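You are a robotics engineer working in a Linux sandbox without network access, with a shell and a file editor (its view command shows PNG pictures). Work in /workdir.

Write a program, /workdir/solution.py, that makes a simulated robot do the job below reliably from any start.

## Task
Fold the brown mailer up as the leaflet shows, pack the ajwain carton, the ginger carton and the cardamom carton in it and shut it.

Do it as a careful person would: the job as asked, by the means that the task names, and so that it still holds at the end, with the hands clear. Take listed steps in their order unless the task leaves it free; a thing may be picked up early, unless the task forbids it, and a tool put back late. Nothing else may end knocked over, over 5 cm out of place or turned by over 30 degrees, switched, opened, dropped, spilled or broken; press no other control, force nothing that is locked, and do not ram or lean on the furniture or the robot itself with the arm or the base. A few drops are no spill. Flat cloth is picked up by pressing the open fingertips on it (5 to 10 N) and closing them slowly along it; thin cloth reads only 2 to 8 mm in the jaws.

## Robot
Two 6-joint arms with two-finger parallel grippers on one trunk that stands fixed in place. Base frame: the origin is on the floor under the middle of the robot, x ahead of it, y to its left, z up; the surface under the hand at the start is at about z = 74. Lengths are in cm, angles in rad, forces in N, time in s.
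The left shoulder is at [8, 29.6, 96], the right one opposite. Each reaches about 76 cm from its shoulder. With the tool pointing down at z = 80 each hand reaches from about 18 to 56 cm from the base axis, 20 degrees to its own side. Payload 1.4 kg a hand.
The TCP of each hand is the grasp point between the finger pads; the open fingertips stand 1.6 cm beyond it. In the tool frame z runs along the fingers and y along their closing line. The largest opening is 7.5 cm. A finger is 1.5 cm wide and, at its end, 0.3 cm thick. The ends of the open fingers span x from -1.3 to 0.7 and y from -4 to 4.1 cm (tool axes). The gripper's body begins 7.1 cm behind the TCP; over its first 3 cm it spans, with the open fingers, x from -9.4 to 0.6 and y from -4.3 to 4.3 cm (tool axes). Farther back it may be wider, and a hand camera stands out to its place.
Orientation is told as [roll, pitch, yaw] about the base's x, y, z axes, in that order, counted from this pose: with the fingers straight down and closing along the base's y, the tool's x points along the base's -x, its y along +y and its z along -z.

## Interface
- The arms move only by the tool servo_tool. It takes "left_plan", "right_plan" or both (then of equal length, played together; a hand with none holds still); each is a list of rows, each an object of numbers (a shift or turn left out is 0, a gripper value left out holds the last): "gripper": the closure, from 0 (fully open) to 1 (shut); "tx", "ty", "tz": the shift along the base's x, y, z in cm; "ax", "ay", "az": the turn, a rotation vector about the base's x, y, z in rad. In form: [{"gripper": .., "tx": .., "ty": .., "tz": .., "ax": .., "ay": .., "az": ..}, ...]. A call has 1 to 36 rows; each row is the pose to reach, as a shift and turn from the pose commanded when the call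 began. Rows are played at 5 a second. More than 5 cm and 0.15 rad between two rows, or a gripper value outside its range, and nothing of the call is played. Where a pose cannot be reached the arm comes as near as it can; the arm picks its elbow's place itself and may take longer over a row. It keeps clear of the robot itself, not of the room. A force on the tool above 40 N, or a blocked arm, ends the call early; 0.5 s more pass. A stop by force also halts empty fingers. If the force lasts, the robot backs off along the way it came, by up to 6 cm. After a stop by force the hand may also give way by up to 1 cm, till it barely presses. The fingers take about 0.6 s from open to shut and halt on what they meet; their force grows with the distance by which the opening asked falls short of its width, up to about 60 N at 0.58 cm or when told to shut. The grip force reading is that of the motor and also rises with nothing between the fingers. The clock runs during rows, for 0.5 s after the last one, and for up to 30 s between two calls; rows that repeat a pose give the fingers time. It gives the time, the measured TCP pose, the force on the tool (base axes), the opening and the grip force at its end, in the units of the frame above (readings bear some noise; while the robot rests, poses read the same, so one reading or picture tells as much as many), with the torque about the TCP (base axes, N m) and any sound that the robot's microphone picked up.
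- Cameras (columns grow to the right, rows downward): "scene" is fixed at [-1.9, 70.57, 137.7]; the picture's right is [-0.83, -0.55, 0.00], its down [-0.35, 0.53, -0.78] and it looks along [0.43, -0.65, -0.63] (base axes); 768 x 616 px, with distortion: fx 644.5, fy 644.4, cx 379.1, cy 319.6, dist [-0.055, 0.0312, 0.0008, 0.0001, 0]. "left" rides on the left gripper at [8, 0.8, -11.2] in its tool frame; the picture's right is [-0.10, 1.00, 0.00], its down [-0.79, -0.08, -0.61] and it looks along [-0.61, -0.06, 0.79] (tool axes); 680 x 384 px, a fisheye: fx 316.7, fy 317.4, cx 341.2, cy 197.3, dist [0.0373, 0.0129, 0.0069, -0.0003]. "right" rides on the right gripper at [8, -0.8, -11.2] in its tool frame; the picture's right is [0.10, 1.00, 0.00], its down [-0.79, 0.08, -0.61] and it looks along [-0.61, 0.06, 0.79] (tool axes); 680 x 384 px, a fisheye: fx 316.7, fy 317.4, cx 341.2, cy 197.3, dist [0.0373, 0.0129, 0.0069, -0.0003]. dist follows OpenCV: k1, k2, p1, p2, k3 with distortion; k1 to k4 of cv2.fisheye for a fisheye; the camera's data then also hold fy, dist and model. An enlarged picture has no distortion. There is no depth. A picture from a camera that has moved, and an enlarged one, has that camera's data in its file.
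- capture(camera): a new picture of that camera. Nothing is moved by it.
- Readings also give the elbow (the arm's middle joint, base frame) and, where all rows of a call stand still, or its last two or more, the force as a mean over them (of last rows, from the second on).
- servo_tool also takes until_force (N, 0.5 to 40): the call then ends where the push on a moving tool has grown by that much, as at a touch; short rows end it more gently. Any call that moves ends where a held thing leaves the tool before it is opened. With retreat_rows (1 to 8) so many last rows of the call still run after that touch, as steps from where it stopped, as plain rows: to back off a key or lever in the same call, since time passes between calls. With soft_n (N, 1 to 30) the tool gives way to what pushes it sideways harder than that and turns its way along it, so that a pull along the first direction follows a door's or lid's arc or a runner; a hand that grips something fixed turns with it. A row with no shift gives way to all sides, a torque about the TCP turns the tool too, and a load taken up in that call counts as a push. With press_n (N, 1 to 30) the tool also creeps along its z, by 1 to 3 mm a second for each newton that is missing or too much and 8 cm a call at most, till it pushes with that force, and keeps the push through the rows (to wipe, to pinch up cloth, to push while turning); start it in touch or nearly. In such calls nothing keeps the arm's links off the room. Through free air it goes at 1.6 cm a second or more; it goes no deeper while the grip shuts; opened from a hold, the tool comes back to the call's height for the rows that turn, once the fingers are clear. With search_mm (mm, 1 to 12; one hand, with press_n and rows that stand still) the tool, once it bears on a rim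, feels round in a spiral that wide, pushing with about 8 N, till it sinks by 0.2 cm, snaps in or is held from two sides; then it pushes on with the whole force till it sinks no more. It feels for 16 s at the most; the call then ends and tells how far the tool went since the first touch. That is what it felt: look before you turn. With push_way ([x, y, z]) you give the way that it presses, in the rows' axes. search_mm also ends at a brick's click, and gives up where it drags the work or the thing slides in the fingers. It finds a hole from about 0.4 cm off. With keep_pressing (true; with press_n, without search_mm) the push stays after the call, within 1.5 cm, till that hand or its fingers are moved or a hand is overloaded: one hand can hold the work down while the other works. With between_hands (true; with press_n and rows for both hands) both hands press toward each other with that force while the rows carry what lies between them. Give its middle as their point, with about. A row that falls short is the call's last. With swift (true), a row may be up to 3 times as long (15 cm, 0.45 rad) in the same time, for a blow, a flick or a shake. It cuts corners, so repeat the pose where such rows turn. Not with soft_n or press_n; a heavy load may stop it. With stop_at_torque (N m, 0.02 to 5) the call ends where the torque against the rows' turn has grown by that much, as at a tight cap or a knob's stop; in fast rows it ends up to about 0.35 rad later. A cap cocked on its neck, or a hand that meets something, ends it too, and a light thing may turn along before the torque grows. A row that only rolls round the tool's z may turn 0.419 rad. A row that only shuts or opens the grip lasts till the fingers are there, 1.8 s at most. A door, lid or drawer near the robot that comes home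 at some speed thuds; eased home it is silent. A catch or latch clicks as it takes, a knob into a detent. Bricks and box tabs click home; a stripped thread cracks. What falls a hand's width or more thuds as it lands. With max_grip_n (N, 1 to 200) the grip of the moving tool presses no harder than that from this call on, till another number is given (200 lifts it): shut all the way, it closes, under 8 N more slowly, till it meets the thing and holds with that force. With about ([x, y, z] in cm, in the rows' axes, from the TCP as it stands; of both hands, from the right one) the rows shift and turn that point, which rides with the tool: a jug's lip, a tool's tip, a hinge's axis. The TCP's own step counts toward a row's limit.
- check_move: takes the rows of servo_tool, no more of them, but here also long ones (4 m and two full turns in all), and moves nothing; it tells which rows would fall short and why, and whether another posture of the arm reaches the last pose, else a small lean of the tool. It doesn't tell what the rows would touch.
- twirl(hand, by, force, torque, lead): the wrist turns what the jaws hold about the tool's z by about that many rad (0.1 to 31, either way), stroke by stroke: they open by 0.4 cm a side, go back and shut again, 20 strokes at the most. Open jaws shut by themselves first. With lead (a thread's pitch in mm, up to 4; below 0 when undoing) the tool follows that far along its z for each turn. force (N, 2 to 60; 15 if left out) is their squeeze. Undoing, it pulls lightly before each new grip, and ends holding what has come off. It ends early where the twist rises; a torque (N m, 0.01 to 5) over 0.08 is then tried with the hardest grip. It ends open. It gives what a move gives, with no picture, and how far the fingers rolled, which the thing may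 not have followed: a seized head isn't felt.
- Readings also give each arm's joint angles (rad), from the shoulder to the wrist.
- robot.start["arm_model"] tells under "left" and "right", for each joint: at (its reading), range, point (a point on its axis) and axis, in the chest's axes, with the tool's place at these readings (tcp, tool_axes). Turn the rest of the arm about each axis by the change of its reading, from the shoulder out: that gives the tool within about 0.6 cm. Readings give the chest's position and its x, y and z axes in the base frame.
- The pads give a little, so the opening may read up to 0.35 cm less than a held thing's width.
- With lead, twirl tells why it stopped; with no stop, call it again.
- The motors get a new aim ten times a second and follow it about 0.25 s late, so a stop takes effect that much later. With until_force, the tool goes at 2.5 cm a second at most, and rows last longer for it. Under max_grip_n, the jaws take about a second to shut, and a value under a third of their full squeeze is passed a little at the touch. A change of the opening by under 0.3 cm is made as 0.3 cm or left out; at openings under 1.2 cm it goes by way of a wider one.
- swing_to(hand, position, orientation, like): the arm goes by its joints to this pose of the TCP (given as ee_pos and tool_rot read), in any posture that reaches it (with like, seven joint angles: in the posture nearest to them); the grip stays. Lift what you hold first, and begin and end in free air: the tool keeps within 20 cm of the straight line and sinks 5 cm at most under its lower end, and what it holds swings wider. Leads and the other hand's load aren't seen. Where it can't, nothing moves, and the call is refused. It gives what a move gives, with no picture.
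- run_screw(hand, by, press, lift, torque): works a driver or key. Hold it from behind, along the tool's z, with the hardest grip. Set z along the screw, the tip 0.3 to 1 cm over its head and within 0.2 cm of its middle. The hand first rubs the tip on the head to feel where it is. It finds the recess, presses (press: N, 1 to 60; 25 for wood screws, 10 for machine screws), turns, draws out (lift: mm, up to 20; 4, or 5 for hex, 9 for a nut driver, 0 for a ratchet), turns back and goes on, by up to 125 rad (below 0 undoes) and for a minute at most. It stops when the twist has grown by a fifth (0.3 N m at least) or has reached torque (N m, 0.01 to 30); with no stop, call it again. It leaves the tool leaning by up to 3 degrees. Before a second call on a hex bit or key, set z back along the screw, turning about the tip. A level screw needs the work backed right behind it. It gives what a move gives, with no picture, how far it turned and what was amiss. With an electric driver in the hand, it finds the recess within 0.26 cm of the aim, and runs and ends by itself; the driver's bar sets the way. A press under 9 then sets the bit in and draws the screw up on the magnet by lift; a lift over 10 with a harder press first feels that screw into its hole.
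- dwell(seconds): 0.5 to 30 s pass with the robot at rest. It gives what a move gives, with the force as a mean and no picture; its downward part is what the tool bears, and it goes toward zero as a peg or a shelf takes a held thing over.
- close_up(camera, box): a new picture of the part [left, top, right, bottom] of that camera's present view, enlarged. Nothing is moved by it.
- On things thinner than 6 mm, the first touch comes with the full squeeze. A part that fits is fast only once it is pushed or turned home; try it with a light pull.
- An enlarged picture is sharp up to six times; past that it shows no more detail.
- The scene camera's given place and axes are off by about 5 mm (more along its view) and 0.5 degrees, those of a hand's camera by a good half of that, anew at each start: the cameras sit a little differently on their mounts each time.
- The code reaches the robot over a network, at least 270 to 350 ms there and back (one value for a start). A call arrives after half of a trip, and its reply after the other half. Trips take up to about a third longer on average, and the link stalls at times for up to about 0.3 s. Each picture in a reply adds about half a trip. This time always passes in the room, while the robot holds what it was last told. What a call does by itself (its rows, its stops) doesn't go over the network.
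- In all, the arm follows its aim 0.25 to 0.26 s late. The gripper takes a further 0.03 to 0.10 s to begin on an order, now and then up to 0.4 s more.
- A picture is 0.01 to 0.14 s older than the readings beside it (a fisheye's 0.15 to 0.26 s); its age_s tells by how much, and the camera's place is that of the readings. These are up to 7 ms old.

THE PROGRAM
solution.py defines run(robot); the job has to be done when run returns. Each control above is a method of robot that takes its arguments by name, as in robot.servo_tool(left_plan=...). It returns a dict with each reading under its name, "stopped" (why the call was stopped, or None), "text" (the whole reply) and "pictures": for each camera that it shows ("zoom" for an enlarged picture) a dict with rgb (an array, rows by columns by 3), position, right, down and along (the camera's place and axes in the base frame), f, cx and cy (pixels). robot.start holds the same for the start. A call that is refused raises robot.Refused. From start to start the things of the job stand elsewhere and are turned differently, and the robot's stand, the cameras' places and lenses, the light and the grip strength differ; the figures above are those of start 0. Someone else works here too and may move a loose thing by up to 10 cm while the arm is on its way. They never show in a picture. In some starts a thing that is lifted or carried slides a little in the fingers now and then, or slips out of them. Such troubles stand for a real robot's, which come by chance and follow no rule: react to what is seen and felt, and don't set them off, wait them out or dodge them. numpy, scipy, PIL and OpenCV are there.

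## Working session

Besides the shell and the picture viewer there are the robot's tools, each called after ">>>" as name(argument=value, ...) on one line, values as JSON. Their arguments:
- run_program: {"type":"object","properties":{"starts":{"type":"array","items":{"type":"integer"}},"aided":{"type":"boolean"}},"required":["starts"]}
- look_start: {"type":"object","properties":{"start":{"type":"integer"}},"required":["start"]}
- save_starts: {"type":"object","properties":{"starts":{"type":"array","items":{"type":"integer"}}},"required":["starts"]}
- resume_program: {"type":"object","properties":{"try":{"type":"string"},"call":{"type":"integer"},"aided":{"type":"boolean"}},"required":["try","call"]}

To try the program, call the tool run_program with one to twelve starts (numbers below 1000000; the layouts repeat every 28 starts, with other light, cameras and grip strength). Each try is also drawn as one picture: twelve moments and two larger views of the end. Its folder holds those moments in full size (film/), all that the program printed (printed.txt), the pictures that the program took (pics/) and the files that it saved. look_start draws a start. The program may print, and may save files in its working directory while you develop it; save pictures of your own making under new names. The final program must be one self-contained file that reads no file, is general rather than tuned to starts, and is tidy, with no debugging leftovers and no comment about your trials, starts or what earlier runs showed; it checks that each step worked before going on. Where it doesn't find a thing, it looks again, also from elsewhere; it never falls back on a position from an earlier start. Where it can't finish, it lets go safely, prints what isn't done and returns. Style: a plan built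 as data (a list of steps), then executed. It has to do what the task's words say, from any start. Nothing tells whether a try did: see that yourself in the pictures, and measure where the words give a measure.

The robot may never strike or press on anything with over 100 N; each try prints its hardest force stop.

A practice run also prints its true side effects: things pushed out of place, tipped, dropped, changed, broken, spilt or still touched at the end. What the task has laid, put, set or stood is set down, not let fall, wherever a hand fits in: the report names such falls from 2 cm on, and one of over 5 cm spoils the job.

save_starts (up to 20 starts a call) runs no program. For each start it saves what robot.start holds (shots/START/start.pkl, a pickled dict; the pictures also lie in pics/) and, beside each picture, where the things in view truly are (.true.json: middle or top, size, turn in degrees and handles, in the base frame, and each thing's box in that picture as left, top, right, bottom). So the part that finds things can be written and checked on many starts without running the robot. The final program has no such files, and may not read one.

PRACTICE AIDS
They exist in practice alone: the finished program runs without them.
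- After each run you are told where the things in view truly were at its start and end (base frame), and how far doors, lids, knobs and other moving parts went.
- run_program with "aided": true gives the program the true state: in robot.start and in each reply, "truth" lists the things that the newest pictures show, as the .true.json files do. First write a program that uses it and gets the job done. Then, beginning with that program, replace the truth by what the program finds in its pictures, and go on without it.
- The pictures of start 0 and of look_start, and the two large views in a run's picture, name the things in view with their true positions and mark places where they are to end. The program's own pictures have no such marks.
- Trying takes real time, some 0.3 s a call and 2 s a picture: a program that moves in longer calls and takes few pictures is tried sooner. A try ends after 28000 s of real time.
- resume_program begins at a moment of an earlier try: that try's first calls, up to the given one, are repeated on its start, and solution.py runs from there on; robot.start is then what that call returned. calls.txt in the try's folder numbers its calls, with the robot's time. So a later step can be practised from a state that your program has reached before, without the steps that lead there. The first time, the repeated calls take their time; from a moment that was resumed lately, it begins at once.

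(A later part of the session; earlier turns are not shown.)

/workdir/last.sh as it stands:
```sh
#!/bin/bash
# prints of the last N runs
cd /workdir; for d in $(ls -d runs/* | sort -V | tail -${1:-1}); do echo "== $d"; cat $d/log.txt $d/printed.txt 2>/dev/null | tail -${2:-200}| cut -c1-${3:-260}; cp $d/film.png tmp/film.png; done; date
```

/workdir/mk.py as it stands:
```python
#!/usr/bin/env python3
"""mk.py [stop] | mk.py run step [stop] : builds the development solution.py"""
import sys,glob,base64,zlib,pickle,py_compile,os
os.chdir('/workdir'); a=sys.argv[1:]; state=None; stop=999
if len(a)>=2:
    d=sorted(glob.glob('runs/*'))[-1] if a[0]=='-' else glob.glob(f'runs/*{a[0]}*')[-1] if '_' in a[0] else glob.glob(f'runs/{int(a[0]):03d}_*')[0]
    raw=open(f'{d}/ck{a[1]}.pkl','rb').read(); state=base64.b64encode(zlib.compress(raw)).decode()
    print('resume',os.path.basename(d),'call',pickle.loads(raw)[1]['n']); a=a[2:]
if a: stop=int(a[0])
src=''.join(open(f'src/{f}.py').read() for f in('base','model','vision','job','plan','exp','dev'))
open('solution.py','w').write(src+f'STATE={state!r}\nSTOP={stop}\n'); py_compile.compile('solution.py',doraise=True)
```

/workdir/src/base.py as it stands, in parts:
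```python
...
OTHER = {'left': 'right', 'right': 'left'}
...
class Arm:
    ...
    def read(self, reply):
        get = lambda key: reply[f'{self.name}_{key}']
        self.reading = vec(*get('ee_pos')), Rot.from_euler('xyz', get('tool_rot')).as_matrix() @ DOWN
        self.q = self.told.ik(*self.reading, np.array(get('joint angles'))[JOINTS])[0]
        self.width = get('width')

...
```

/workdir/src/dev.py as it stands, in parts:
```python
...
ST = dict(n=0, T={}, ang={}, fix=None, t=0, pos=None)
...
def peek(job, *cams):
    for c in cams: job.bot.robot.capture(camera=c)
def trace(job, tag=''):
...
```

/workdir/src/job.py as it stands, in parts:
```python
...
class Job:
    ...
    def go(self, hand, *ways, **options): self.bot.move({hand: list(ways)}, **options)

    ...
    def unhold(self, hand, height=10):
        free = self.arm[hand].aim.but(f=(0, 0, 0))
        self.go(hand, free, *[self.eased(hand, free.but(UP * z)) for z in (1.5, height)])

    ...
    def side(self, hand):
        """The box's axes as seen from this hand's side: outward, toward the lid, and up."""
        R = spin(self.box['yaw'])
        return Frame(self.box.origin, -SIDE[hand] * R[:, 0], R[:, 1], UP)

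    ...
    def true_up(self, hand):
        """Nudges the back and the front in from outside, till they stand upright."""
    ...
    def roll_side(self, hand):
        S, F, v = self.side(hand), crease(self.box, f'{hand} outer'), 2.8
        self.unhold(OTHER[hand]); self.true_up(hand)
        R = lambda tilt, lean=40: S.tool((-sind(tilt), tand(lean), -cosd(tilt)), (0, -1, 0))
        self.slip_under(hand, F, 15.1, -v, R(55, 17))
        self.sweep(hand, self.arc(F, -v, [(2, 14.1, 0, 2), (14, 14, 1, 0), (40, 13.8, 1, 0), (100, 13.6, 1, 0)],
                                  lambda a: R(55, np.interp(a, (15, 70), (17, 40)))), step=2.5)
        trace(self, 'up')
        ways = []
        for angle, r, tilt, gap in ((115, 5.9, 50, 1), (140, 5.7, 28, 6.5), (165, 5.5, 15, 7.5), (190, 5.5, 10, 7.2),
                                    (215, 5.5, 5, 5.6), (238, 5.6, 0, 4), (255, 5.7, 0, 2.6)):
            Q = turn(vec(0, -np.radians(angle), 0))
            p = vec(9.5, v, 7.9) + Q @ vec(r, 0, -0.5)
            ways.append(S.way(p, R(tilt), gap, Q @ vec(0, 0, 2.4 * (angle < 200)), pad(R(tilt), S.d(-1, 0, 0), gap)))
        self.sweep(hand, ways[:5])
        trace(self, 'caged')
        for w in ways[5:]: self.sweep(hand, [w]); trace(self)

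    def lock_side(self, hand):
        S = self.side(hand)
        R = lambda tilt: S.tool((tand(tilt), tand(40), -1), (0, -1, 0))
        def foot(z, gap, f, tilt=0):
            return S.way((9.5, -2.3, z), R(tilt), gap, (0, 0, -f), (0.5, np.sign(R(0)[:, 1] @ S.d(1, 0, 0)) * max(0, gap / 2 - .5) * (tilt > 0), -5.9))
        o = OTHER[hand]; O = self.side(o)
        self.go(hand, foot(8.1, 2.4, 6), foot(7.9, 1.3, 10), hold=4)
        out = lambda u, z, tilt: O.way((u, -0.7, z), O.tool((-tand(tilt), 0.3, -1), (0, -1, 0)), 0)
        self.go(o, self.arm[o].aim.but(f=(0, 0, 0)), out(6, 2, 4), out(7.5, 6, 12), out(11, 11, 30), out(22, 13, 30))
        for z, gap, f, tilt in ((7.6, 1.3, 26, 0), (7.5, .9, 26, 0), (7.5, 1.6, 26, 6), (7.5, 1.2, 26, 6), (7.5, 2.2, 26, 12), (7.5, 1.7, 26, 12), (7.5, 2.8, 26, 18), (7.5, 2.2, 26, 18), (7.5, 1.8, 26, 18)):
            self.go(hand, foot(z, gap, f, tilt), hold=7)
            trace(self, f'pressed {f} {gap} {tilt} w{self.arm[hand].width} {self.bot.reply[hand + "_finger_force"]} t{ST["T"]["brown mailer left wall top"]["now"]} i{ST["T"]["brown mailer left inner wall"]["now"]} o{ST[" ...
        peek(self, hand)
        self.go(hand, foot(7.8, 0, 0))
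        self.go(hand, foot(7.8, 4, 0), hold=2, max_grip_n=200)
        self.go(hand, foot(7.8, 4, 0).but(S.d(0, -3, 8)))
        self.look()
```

```bash
cd /workdir; python3 - <<'E'
s=open('src/job.py').read()
a=s.index("        o = OTHER[hand]; O = self.side(o)"); b=s.index("        peek(self, hand)\n        self.go(hand, foot(7.8, 0, 0))")
s=s[:a]+'''        self.go(hand, foot(8.1, 2.4, 6), foot(7.9, 1.3, 10), hold=4)
        for z, gap, f, tilt in ((7.7, 1.3, 16, 0), (7.6, 1.3, 26, 0), (7.5, .9, 26, 0), (7.5, 0, 26, 0), (7.5, 1.3, 30, 0), (7.5, .8, 30, 0)):
            self.go(hand, foot(z, gap, f, tilt), hold=7)
            trace(self, f'pressed {f} {gap} {tilt} w{self.arm[hand].width} {self.bot.reply[hand + "_finger_force"]} t{ST["T"]["brown mailer left wall top"]["now"]} i{ST["T"]["brown mailer left inner wall"]["now"]} o{ST["T"]["brown mailer left outer wall"]["now"]}')
'''+s[b:]
s=s.replace("        self.unhold(OTHER[hand]); self.true_up(hand)\n","")
open('src/job.py','w').write(s)
open('src/exp.py','w').write("PLAN=[('survey',),('start_side','left'),('roll_side','left'),('lock_side','left')]\n")
E
./mk.py
```

```text
(no output)
```

>>> run_program(starts=[10], aided=true)

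```text
start 10: the program ran to its end; ended at 117 s after 61 calls; force stops 0; side effects: mailer is still touched; mailer left inner is still touched; picture: runs/066_start10/film.png
truly, at the start (base frame, cm): brown mailer middle [39.7, -3.9, 74.1], turned -90.0 degrees; ajwain carton middle [54.0, 22.6, 74.8], turned 70.0 degrees; brown mailer inside top [40.1, -3.9, 74.3], turned -90.0 degrees; ginger carton middle [53.2, 43.0, 74.8], turned -74.0 degrees; cardamom carton middle [31.2, -36.4, 74.8], turned -90.0 degrees; brown mailer right front ear middle [30.6, -15.9, 74.1], turned to -0.0 degrees (shut 90.0, open 0.0); brown mailer front wall middle [30.4, -3.9, 74.1], turned to -0.0 degrees (shut 90.0, open 0.0); brown mailer right outer wall middle [39.8, -17.4, 74.1], turned to -0.0 degrees (shut 90.0, open 0.0); brown mailer right wall top middle [39.8, -21.4, 74.1], turned to 0.0 degrees (shut 90.0, open 0.0); brown mailer left front ear middle [30.4, 8.1, 74.1], turned to -0.0 degrees (shut 90.0, open 0.0); brown mailer right inner wall middle [39.8, -25.3, 74.1], turned to 0.0 degrees (shut 90.0, open 0.0); brown mailer left inner wall middle [39.6, 17.5, 74.1], turned to 0.0 degrees (shut 90.0, open 0.0); brown mailer left wall top middle [39.6, 13.6, 74.1], turned to 0.0 degrees (shut 90.0, open 0.0); brown mailer right back ear middle [48.9, -15.8, 74.1], turned to 0.0 degrees (shut 90.0, open 0.0); brown mailer back wall middle [49.0, -3.8, 74.1], turned to -0.0 degrees (shut 90.0, open 0.0); brown mailer left outer wall middle [39.6, 9.6, 74.1], turned to -0.0 degrees (shut 90.0, open 0.0)
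truly, at the end (base frame, cm): brown mailer middle [39.7, -3.9, 74.1], turned -90.0 degrees; ajwain carton middle [54.0, 22.6, 74.8], turned 70.0 degrees; brown mailer inside top [40.1, -3.9, 74.3], turned -90.0 degrees; ginger carton middle [53.2, 43.0, 74.8], turned -74.0 degrees; brown mailer left inner wall middle [39.6, 2.8, 85.2], turned to 13.0 degrees (shut 90.0, open 0.0); brown mailer left wall top middle [39.6, 4.4, 81.6], turned to -0.2 degrees (shut 90.0, open 0.0); brown mailer left outer wall middle [39.6, 5.2, 77.7], turned to 102.1 degrees (shut 90.0, open 0.0); brown mailer right outer wall middle [39.8, -17.4, 74.2], turned to 0.0 degrees (shut 90.0, open 0.0); brown mailer front wall middle [30.4, -3.9, 74.2], turned to 0.0 degrees (shut 90.0, open 0.0); brown mailer right front ear middle [30.6, -15.9, 74.2], turned to 0.0 degrees (shut 90.0, open 0.0); brown mailer back wall middle [49.0, -3.8, 74.2], turned to 0.0 degrees (shut 90.0, open 0.0); brown mailer right wall top middle [39.8, -21.4, 74.2], turned to -0.0 degrees (shut 90.0, open 0.0); brown mailer right back ear middle [48.9, -15.8, 74.2], turned to 0.0 degrees (shut 90.0, open 0.0); brown mailer left front ear middle [30.5, 8.1, 74.2], turned to 0.0 degrees (shut 90.0, open 0.0); brown mailer left back ear middle [48.8, 8.2, 74.2], turned to 0.0 degrees (shut 90.0, open 0.0); brown mailer right inner wall middle [39.8, -25.3, 74.2], turned to -0.0 degrees (shut 90.0, open 0.0)
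truly, parts that move: brown mailer right front ear turns from 90 (shut) to 0 (open) degrees: -0 at the start, -0 to -0 on the way, 0 at the end; brown mailer front wall turns from 90 (shut) to 0 (open) degrees: -0 at the start, -0 to -0 on the way, 0 at the end; brown mailer right outer wall turns from 90 (shut) to 0 (open) degrees: -0 at the start, -0 to -0 on the way, 0 at the end; brown mailer right wall top turns from 90 (shut) to 0 (open) degrees: 0 at the start, 0 to 0 on the way, -0 at the end; brown mailer left front ear turns from 90 (shut) to 0 (open) degrees: -0 at the start, -0 to -0 on the way, 0 at the end; brown mailer right inner wall turns from 90 (shut) to 0 (open) degrees: 0 at the start, 0 to 0 on the way, -0 at the end; brown mailer left inner wall turns from 90 (shut) to 0 (open) degrees: 0 at the start, 0 to 34.8 on the way, 13 at the end; brown mailer left wall top turns from 90 (shut) to 0 (open) degrees: 0 at the start, -4.8 to 8.1 on the way, -0.2 at the end
```

```bash
cd /workdir; ./last.sh 1 22
```

```text
== runs/066_start10
right [ 0.3  0.8 -0.3 -3.3 -0.6  1.6] [-1.1 -0.4  0. ] [-0.54  0.19  0.38]
  end M0.0,0.0 y0 |l -39.8,-5.7,21.8 e0,0.1,0.1 P-0,-0,-1 |r 32.2,-6.0,21.8 e-0.1,0,-0.1 P0,-0,0
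[1] start_side ['left'] call 33 t=51
  pinched 6.98 |l -18.7,-3.1,0.0 e0.1,-0.1,-0.3 P-1,-0,-18 w6.98 |r 5.4,-0.9,0.6 e0.1,-0.2,0.2 P-0,0,-23
  prised li=35 |l -18.0,-3.3,0.4 e-0.1,-0.3,0 P0,1,-19 w6.94
  end lt=-2 li=11 |l -18.0,-3.2,9.9 e-0.1,-0.2,-0.4 P-0,0,1
[2] roll_side ['left'] call 43 t=77
  under lt=0 li=15 |l -23.5,2.2,0 e0.5,-0.6,-0.3 P1,-0,0
  up lo=86 lt=8 li=26 |l -7.7,2.8,13.8 e0.0,0.0,0.2 P3,1,-2
  caged lo=139 lt=-4 li=5 |l -4.2,3.2,6.0 e0.5,0.4,0.8 P0,1,-2
   li=7 |l -5.8,3.8,4.6 e0.3,1.0,1.2 P0,-0,-2
   lo=137 li=9 |l -7.1,3.9,3.7 e0.5,1.1,1.1 P0,-0,-2
  end
[3] lock_side ['left'] call 49 t=92
  pressed 16 1.3 0 w1.25 0.0 t-0.7 i12.5 o114.1 lo=114 lt=-1 li=12 |l -10.5,-3.5,6.1 e-1.0,-1.2,-1.6 P-1,-1,-10
  pressed 26 1.3 0 w1.25 0.1 t-0.7 i12.5 o114.2
  pressed 26 0.9 0 w0.9 0.0 t-0.7 i12.5 o114.2
  pressed 26 0 0 w0.0 40.8 t-0.6 i12.7 o118.8 lo=119 |l -9.9,-3.6,6.0 e-0.4,-1.3,-1.5 P-3,-1,-21
  pressed 30 1.3 0 w1.29 0.1 t-0.6 i12.7 o114.7 lo=115 |l -10.4,-3.7,6.0 e-0.9,-1.4,-1.5 P-2,-1,-27
  pressed 30 0.8 0 w0.78 0.1 t-0.6 i12.7 o114.5 |l -10.1,-3.6,6.0 e-0.6,-1.3,-1.5 P-2,-1,-26
  look {'x': 40.0, 'y': -3.7, 'yaw': -89.2}
  end lo=102 |l -9.7,-5.3,15.6 e-0.2,0,-0.2 P0,-0,0
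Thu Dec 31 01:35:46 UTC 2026
```

```bash
cd /workdir; echo "" > src/exp.py; sed -i 's/((7.7, 1.3, 16, 0), (7.6, 1.3, 26, 0), (7.5, .9, 26, 0), (7.5, 0, 26, 0), (7.5, 1.3, 30, 0), (7.5, .8, 30, 0))/((7.6, 1.3, 28, 0), (7.5, 1.9, 28, 0), (7.5, 2.5, 28, 0), (7.5, 3.2, 28, 0), (7.5, 3.2, 28, 0), (7.5, 2, 28, 0), (7.5, 1.3, 28, 0), (7.5, .8, 28, 0))/' src/job.py; ./mk.py 62 11
```

```text
resume 062_start23 call 148
```

>>> resume_program(try="062_start23", call=148, aided=true)

```text
start 23: the program ran to its end; ended at 421 s after 16 calls; force stops 0; side effects: mailer is still touched; picture: runs/067_start23/film.png
truly, at the start (base frame, cm): brown mailer middle [43.7, -6.1, 74.1], turned -81.0 degrees; ajwain carton middle [53.4, 18.2, 74.8], turned 136.0 degrees; brown mailer inside top [44.1, -6.0, 74.3], turned -81.0 degrees; ginger carton middle [44.7, 37.7, 74.8], turned 56.0 degrees; cardamom carton middle [42.5, -41.9, 74.8], turned -119.0 degrees; brown mailer left front ear middle [32.7, 4.3, 74.1], turned to -0.0 degrees (shut 90.0, open 0.0); brown mailer left inner wall middle [40.3, 15.1, 74.1], turned to 0.0 degrees (shut 90.0, open 0.0); brown mailer left wall top middle [40.9, 11.2, 74.1], turned to 0.0 degrees (shut 90.0, open 0.0); brown mailer left outer wall middle [41.6, 7.3, 74.1], turned to -0.0 degrees (shut 90.0, open 0.0); brown mailer front wall middle [34.6, -7.6, 74.1], turned to 0.0 degrees (shut 90.0, open 0.0); brown mailer right front ear middle [36.6, -19.4, 74.1], turned to -0.0 degrees (shut 90.0, open 0.0); brown mailer right outer wall middle [45.9, -19.4, 74.1], turned to -0.0 degrees (shut 90.0, open 0.0); brown mailer left back ear middle [50.8, 7.3, 74.1], turned to 0.0 degrees (shut 90.0, open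 0.0); brown mailer right wall top middle [46.6, -23.3, 74.1], turned to 0.0 degrees (shut 90.0, open 0.0); brown mailer right inner wall middle [47.2, -27.2, 74.1], turned to 0.0 degrees (shut 90.0, open 0.0); brown mailer back wall middle [52.9, -4.6, 74.1], turned to -0.0 degrees (shut 90.0, open 0.0)
truly, at the end (base frame, cm): brown mailer middle [40.7, 0.2, 74.1], turned -90.0 degrees; ajwain carton middle [48.7, 29.3, 74.8], turned 79.0 degrees; ginger carton middle [44.7, 37.7, 74.8], turned 56.0 degrees; cardamom carton middle [42.5, -41.9, 74.8], turned -119.0 degrees; brown mailer left inner wall middle [40.7, 11.1, 81.4], turned to 74.9 degrees (shut 90.0, open 0.0); brown mailer right front ear middle [37.7, -9.2, 77.6], turned to 91.0 degrees (shut 90.0, open 0.0); brown mailer right back ear middle [43.8, -9.3, 77.6], turned to 88.6 degrees (shut 90.0, open 0.0); brown mailer front wall middle [35.1, 0.2, 77.8], turned to 91.1 degrees (shut 90.0, open 0.0); brown mailer left wall top middle [40.8, 14.6, 80.2], turned to 39.9 degrees (shut 90.0, open 0.0); brown mailer left front ear middle [37.7, 9.7, 77.6], turned to 89.4 degrees (shut 90.0, open 0.0); brown mailer right outer wall middle [40.7, -13.3, 74.2], turned to 0.2 degrees (shut 90.0, open 0.0); brown mailer left outer wall middle [40.8, 12.3, 77.0], turned to 51.3 degrees (shut 90.0, open 0.0); brown mailer left back ear middle [43.8, 9.7, 77.6], turned to 89.2 degrees (shut 90.0, open 0.0); brown mailer left lid wing middle [47.9, 11.6, 86.6], turned to 0.5 degrees (shut 90.0, open 0.0); brown mailer back wall middle [46.3, 0.2, 77.8], turned to 91.1 degrees (shut 90.0, open 0.0); brown mailer right wall top middle [40.7, -17.3, 74.2], turned to 0.1 degrees (shut 90.0, open 0.0)
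truly, parts that move: brown mailer left front ear turns from 90 (shut) to 0 (open) degrees: -0 at the start, -0 to 90.1 on the way, 89.4 at the end; brown mailer left inner wall turns from 90 (shut) to 0 (open) degrees: 0 at the start, 0 to 136.5 on the way, 74.9 at the end; brown mailer left wall top turns from 90 (shut) to 0 (open) degrees: 0 at the start, 0 to 69.9 on the way, 39.9 at the end; brown mailer left outer wall turns from 90 (shut) to 0 (open) degrees: -0 at the start, -0 to 90.4 on the way, 51.3 at the end; brown mailer front wall turns from 90 (shut) to 0 (open) degrees: 0 at the start, 0 to 91.3 on the way, 91.1 at the end; brown mailer right front ear turns from 90 (shut) to 0 (open) degrees: -0 at the start, -0 to 91 on the way, 91 at the end; brown mailer right outer wall turns from 90 (shut) to 0 (open) degrees: -0 at the start, -0 to 0.2 on the way, 0.2 at the end; brown mailer left back ear turns from 90 (shut) to 0 (open) degrees: 0 at the start, 0 to 89.2 on the way, 89.2 at the end
```

```bash
cd /workdir; ./last.sh 1 22
```

```text
== runs/067_start23
[11] lock_side ['left'] call 148 t=388
STOP stopped in row 7 (left hand): the held thing left the tool; the commanded pose is now the measured one
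  pressed 28 1.3 0 w1.29 0.1 t69.7 i106.7 o89.8 M0,0.1 y0 lt=70 li=107 |l -9.4,-2.3,7.0 e0.1,0.0,-0.6 P-2,-3,-24 |r 5.2,-0.9,0.4 e-0.1,-0.2,0.0 P0,0,-23
  pressed 28 1.9 0 w1.88 0.0 t69.8 i106.5 o89.7
  pressed 28 2.5 0 w2.44 0.1 t69.8 i106.6 o89.7 |l -8.9,-2.2,7.2 e0.6,0.1,-0.3 P-2,-2,-25 |r 5.2,-0.9,0.4 e-0.1,-0.2,0.0 P0,0,-23
  pressed 28 3.2 0 w3.2 0.0 t69.9 i106.5 o89.7
  pressed 28 3.2 0 w3.2 0.0 t69.9 i106.5 o89.7
  pressed 28 2 0 w1.98 0.0 t69.8 i106.5 o89.7 |l -9.3,-2.3,7.1 e0.2,0.0,-0.4 P-2,-3,-26
  pressed 28 1.3 0 w1.39 5.3 t69.7 i106.8 o89.8 |r 5.2,-0.9,0.4 e-0.1,-0.2,0.0 P0,0,-23
  pressed 28 0.8 0 w0.92 6.8 t69.4 i110.6 o90.0 li=111
  look {'x': 40.3, 'y': 0.2, 'yaw': -89.7}
  end M0.0,0.0 y0 lo=51 lt=40 li=75 |l -9.7,-5.6,15.4 e-0.2,-0.2,-0.4 P-0,-0,2 |r 5.2,-1.1,0.4 e-0.1,-0.3,0.0 P0,0,-23
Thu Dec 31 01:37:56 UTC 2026
```

```bash
cd /workdir; sed -i 's/((7.6, 1.3, 28, 0), (7.5, 1.9, 28, 0), (7.5, 2.5, 28, 0), (7.5, 3.2, 28, 0), (7.5, 3.2, 28, 0), (7.5, 2, 28, 0), (7.5, 1.3, 28, 0), (7.5, .8, 28, 0))/((7.8, .9, 12, 0), (7.6, .9, 26, 0), (7.4, .9, 33, 0), (7.3, .9, 37, 0), (7.3, 1.3, 37, 0), (7.3, .85, 37, 0), (7.2, .85, 40, 0))/' src/job.py; sed -i 's/{self.bot.reply\[hand + "_finger_force"\]} t/{self.bot.reply[hand + "_finger_force"]} {self.bot.reply[hand + "_contact_force"]} t/' src/job.py; ./mk.py 62 11
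```

```text
resume 062_start23 call 148
```

>>> resume_program(try="062_start23", call=148, aided=true)

```text
start 23: the program ran to its end; ended at 408 s after 10 calls; force stops 1, the hardest at 40 N; side effects: mailer is still touched; mailer left side is still touched; mailer left inner is still touched; mailer left roll is still touched; picture: runs/068_start23/film.png
truly, at the start (base frame, cm): brown mailer middle [43.7, -6.1, 74.1], turned -81.0 degrees; ajwain carton middle [53.4, 18.2, 74.8], turned 136.0 degrees; brown mailer inside top [44.1, -6.0, 74.3], turned -81.0 degrees; ginger carton middle [44.7, 37.7, 74.8], turned 56.0 degrees; cardamom carton middle [42.5, -41.9, 74.8], turned -119.0 degrees; brown mailer left front ear middle [32.7, 4.3, 74.1], turned to -0.0 degrees (shut 90.0, open 0.0); brown mailer left inner wall middle [40.3, 15.1, 74.1], turned to 0.0 degrees (shut 90.0, open 0.0); brown mailer left wall top middle [40.9, 11.2, 74.1], turned to 0.0 degrees (shut 90.0, open 0.0); brown mailer left outer wall middle [41.6, 7.3, 74.1], turned to -0.0 degrees (shut 90.0, open 0.0); brown mailer front wall middle [34.6, -7.6, 74.1], turned to 0.0 degrees (shut 90.0, open 0.0); brown mailer right front ear middle [36.6, -19.4, 74.1], turned to -0.0 degrees (shut 90.0, open 0.0); brown mailer right outer wall middle [45.9, -19.4, 74.1], turned to -0.0 degrees (shut 90.0, open 0.0); brown mailer left back ear middle [50.8, 7.3, 74.1], turned to 0.0 degrees (shut 90.0, open 0.0); brown mailer right wall top middle [46.6, -23.3, 74.1], turned to 0.0 degrees (shut 90.0, open 0.0); brown mailer right inner wall middle [47.2, -27.2, 74.1], turned to 0.0 degrees (shut 90.0, open 0.0); brown mailer back wall middle [52.9,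 -4.6, 74.1], turned to -0.0 degrees (shut 90.0, open 0.0)
truly, at the end (base frame, cm): brown mailer middle [41.1, 0.1, 74.1], turned -90.0 degrees; ajwain carton middle [48.7, 29.3, 74.8], turned 79.0 degrees; ginger carton middle [44.7, 37.7, 74.8], turned 56.0 degrees; cardamom carton middle [42.5, -41.9, 74.8], turned -119.0 degrees; brown mailer left back ear middle [44.1, 9.6, 77.6], turned to 89.6 degrees (shut 90.0, open 0.0); brown mailer left outer wall middle [41.0, 9.9, 77.8], turned to 90.1 degrees (shut 90.0, open 0.0); brown mailer left inner wall middle [41.0, 9.3, 78.1], turned to 112.6 degrees (shut 90.0, open 0.0); brown mailer left wall top middle [41.0, 9.6, 81.6], turned to 67.3 degrees (shut 90.0, open 0.0); brown mailer right front ear middle [38.1, -9.4, 77.6], turned to 91.0 degrees (shut 90.0, open 0.0); brown mailer left front ear middle [38.0, 9.6, 77.6], turned to 89.6 degrees (shut 90.0, open 0.0); brown mailer right back ear middle [44.2, -9.4, 77.6], turned to 88.6 degrees (shut 90.0, open 0.0); brown mailer front wall middle [35.5, 0.1, 77.8], turned to 91.1 degrees (shut 90.0, open 0.0); brown mailer right outer wall middle [41.2, -13.4, 74.2], turned to 0.2 degrees (shut 90.0, open 0.0); brown mailer back wall middle [46.7, 0.1, 77.8], turned to 91.1 degrees (shut 90.0, open 0.0); brown mailer left lid wing middle [48.1, 11.6, 86.6], turned to 0.5 degrees (shut 90.0, open 0.0); brown mailer right wall top middle [41.2, -17.4, 74.2], turned to 0.1 degrees (shut 90.0, open 0.0)
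truly, parts that move: brown mailer left front ear turns from 90 (shut) to 0 (open) degrees: -0 at the start, -0 to 90.1 on the way, 89.6 at the end; brown mailer left inner wall turns from 90 (shut) to 0 (open) degrees: 0 at the start, 0 to 136.5 on the way, 112.6 at the end; brown mailer left wall top turns from 90 (shut) to 0 (open) degrees: 0 at the start, 0 to 68.6 on the way, 67.3 at the end; brown mailer left outer wall turns from 90 (shut) to 0 (open) degrees: -0 at the start, -0 to 90.4 on the way, 90.1 at the end; brown mailer front wall turns from 90 (shut) to 0 (open) degrees: 0 at the start, 0 to 91.3 on the way, 91.1 at the end; brown mailer right front ear turns from 90 (shut) to 0 (open) degrees: -0 at the start, -0 to 91 on the way, 91 at the end; brown mailer right outer wall turns from 90 (shut) to 0 (open) degrees: -0 at the start, -0 to 0.2 on the way, 0.2 at the end; brown mailer left back ear turns from 90 (shut) to 0 (open) degrees: 0 at the start, 0 to 89.6 on the way, 89.6 at the end
```

```bash
cd /workdir; ./last.sh 1 22
```

```text
== runs/068_start23
[11] lock_side ['left'] call 148 t=388
STOP stopped in row 7 (left hand): the held thing left the tool; the commanded pose is now the measured one
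  pressed 12 0.9 0 w0.96 4.2 [2.4, -2.4, 7.8] t58.2 i120.7 o90.4 M0,0.1 y0 lt=58 li=121 |l -9.4,-2.0,7.7 e0.1,0.3,-0.1 P-1,-2,-9
STOP stopped in row 9 (left hand): the held thing left the tool; the commanded pose is now the measured one
  pressed 26 0.9 0 w0.92 3.6 [-2.0, 2.7, 30.9] t68.5 i111.5 o90.0 M0.1,0.5 y1 lt=68 li=112 |l -9.4,-2.2,6.9 e0.1,0.1,-0.7 P-1,-3,-22 |r 5.3,-0.9,0.3 e0,-0.2,-0.1 P0,-0,-22
STOP stopped in row 4 (left hand): the force on the tool passed its limit at 40 N (the readings are from after the stop); the commanded pose is now the mea
FAIL Trouble('a move ended early: stopped in row 4 (left hand): the force on the tool passed its limit at 40 N (the readings are from after the stop); the commanded pose is now the measured one')
  fail M0.1,0.5 y0 lt=67 li=113 |l -9.4,3.5,2.2 e0.0,0.0,0.0 P0,0,-0
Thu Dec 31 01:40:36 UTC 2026
```

```bash
cd /workdir; echo "PLAN=PLAN[:7]+[('start_side','left'),('roll_side','left'),('lock_side','left')]" > src/exp.py; sed -i 's/((7.8, .9, 12, 0), (7.6, .9, 26, 0), (7.4, .9, 33, 0), (7.3, .9, 37, 0), (7.3, 1.3, 37, 0), (7.3, .85, 37, 0), (7.2, .85, 40, 0))/((7.8, 1.3, 16, 0), (7.6, 1.3, 26, 0), (7.6, .95, 26, 0), (7.6, .8, 26, 0), (7.6, .6, 26, 0), (7.6, 0, 26, 0), (7.6, 1.3, 26, 0))/' src/job.py; ./mk.py 51 7
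```

```text
resume 051_start23 call 86
```

>>> resume_program(try="051_start23", call=86, aided=true)

```text
start 23: the program ran to its end; ended at 283 s after 29 calls; force stops 0; side effects: mailer is still touched; mailer left inner is still touched; picture: runs/069_start23/film.png
truly, at the start (base frame, cm): brown mailer middle [43.7, -6.1, 74.1], turned -81.0 degrees; ajwain carton middle [53.4, 18.2, 74.8], turned 136.0 degrees; brown mailer inside top [44.1, -6.0, 74.3], turned -81.0 degrees; ginger carton middle [44.7, 37.7, 74.8], turned 56.0 degrees; cardamom carton middle [42.5, -41.9, 74.8], turned -119.0 degrees; brown mailer left front ear middle [32.7, 4.3, 74.1], turned to -0.0 degrees (shut 90.0, open 0.0); brown mailer left inner wall middle [40.3, 15.1, 74.1], turned to 0.0 degrees (shut 90.0, open 0.0); brown mailer left wall top middle [40.9, 11.2, 74.1], turned to 0.0 degrees (shut 90.0, open 0.0); brown mailer left outer wall middle [41.6, 7.3, 74.1], turned to -0.0 degrees (shut 90.0, open 0.0); brown mailer front wall middle [34.6, -7.6, 74.1], turned to 0.0 degrees (shut 90.0, open 0.0); brown mailer right front ear middle [36.6, -19.4, 74.1], turned to -0.0 degrees (shut 90.0, open 0.0); brown mailer right outer wall middle [45.9, -19.4, 74.1], turned to -0.0 degrees (shut 90.0, open 0.0); brown mailer left back ear middle [50.8, 7.3, 74.1], turned to 0.0 degrees (shut 90.0, open 0.0); brown mailer right wall top middle [46.6, -23.3, 74.1], turned to 0.0 degrees (shut 90.0, open 0.0); brown mailer right inner wall middle [47.2, -27.2, 74.1], turned to 0.0 degrees (shut 90.0, open 0.0); brown mailer back wall middle [52.9, -4.6, 74.1], turned to -0.0 degrees (shut 90.0, open 0.0)
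truly, at the end (base frame, cm): brown mailer middle [40.8, -0.9, 74.1], turned -85.0 degrees; ajwain carton middle [49.0, 28.2, 74.8], turned 78.0 degrees; ginger carton middle [44.8, 37.5, 74.8], turned 57.0 degrees; cardamom carton middle [42.5, -41.9, 74.8], turned -119.0 degrees; brown mailer left inner wall middle [39.6, 12.2, 83.1], turned to 25.3 degrees (shut 90.0, open 0.0); brown mailer front wall middle [34.9, -1.5, 77.8], turned to 86.0 degrees (shut 90.0, open 0.0); brown mailer left wall top middle [39.4, 14.0, 79.6], turned to 49.9 degrees (shut 90.0, open 0.0); brown mailer left outer wall middle [39.6, 11.5, 76.7], turned to 44.7 degrees (shut 90.0, open 0.0); brown mailer right front ear middle [34.5, -13.0, 77.5], turned to -38.2 degrees (shut 90.0, open 0.0); brown mailer right outer wall middle [42.1, -14.3, 74.2], turned to 0.2 degrees (shut 90.0, open 0.0); brown mailer left lid wing middle [49.0, 11.3, 86.2], turned to -0.2 degrees (shut 90.0, open 0.0); brown mailer back wall middle [47.0, -0.3, 77.8], turned to 81.2 degrees (shut 90.0, open 0.0); brown mailer left front ear middle [32.3, 9.8, 77.5], turned to -38.5 degrees (shut 90.0, open 0.0); brown mailer left back ear middle [47.5, 11.2, 77.4], turned to -39.5 degrees (shut 90.0, open 0.0); brown mailer right back ear middle [49.7, -11.5, 77.4], turned to -39.8 degrees (shut 90.0, open 0.0); brown mailer right wall top middle [42.5, -18.3, 74.2], turned to -0.1 degrees (shut 90.0, open 0.0)
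truly, parts that move: brown mailer left front ear turns from 90 (shut) to 0 (open) degrees: -0 at the start, -69.5 to -0 on the way, -38.5 at the end; brown mailer left inner wall turns from 90 (shut) to 0 (open) degrees: 0 at the start, 0 to 57.4 on the way, 25.3 at the end; brown mailer left wall top turns from 90 (shut) to 0 (open) degrees: 0 at the start, -0.6 to 90.3 on the way, 49.9 at the end; brown mailer left outer wall turns from 90 (shut) to 0 (open) degrees: -0 at the start, -0.1 to 81.1 on the way, 44.7 at the end; brown mailer front wall turns from 90 (shut) to 0 (open) degrees: 0 at the start, 0 to 158.8 on the way, 86 at the end; brown mailer right front ear turns from 90 (shut) to 0 (open) degrees: -0 at the start, -69.5 to -0 on the way, -38.2 at the end; brown mailer right outer wall turns from 90 (shut) to 0 (open) degrees: -0 at the start, -0 to 0.3 on the way, 0.2 at the end; brown mailer left back ear turns from 90 (shut) to 0 (open) degrees: 0 at the start, -70.9 to 0 on the way, -39.5 at the end
```

```bash
cd /workdir; ./last.sh 1 26
```

```text
== runs/069_start23
[7] start_side ['left'] call 86 t=215
  pinched 7.23 |l -18.8,-3.0,0.1 e0,0,-0.2 P-0,-0,-19 w7.23 |r 5.2,-0.9,0.6 e-0.1,-0.2,0.2 P0,0,-23
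  prised li=36 |l -18.1,-3.3,0.3 e-0.3,-0.3,0.1 P0,0,-20 w7.06
  end Lid=-19 li=14 |l -17.8,-3.2,10.1 e0,-0.2,-0.2 P-0,0,1
[8] roll_side ['left'] call 96 t=240
  under li=16 |l -23.5,2.2,0.1 e0.5,-0.6,-0.2 P1,0,-0
  up lo=81 lt=12 li=33 |l -7.7,2.9,13.5 e0.1,0.1,0 P-0,-1,0
  caged F=86 lfe=-41 lo=76 lt=10 li=52 |l -6.0,3.9,6.6 e-1.3,1.1,1.4 P6,6,-10 raw3,1,-10
   lfe=-39 lo=64 lt=25 li=57 |l -8.4,3.8,5.4 e-2.3,1.0,1.9 P7,8,-14 raw6,5,-14 w5.68
   lo=47 lt=46 li=56 |l -11.0,3.8,4.0 e-3.4,1.0,1.5 P8,7,-13 raw7,2,-12 w5.61
  end
[9] lock_side ['left'] call 102 t=256
  pressed 16 1.3 0 w4.46 44.1 [4.5, 7.7, 14.3] t84.0 i35.6 o18.3 M0.3,-0.2 y1 lo=18 lt=84 li=36 |l -13.1,-2.0,7.3 e-3.6,0.3,-0.5 P9,-1,-23 w4.46
  pressed 26 1.3 0 w4.42 43.9 [2.7, 9.9, 26.6] t85.4 i34.5 o17.8 lt=85 li=34 |l -13.2,-2.2,7.1 e-3.7,0.1,-0.5 P8,-3,-31 w4.42
  pressed 26 0.95 0 w4.42 43.5 [2.1, 9.4, 25.5] t86.1 i33.9 o17.7 |l -13.1,-2.0,7.3 e-3.6,0.3,-0.3 P8,-2,-32 w4.42
  pressed 26 0.8 0 w4.42 44.1 [2.9, 9.5, 25.4] t86.7 i33.3 o17.6 lt=87 li=33
  pressed 26 0.6 0 w4.42 43.8 [2.3, 9.0, 25.9] t87.2 i32.7 o17.6
  pressed 26 0 0 w4.42 43.8 [1.7, 9.9, 25.9] t87.7 i32.2 o17.5 lt=88 li=32
  pressed 26 1.3 0 w4.42 42.5 [2.4, 9.7, 25.6] t88.2 i31.7 o17.4 lo=17
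  look {'x': 40.4, 'y': -0.9, 'yaw': -84.7}
  end M0.0,0.0 y0 lo=45 lt=50 li=25 |l -11.1,-4.2,15.7 e-0.1,0.2,-0.1 P1,0,-1 |r 4.5,-1.4,0.5 e0.4,-0.2,0.1 P-0,0,-24
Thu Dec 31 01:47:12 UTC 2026
```

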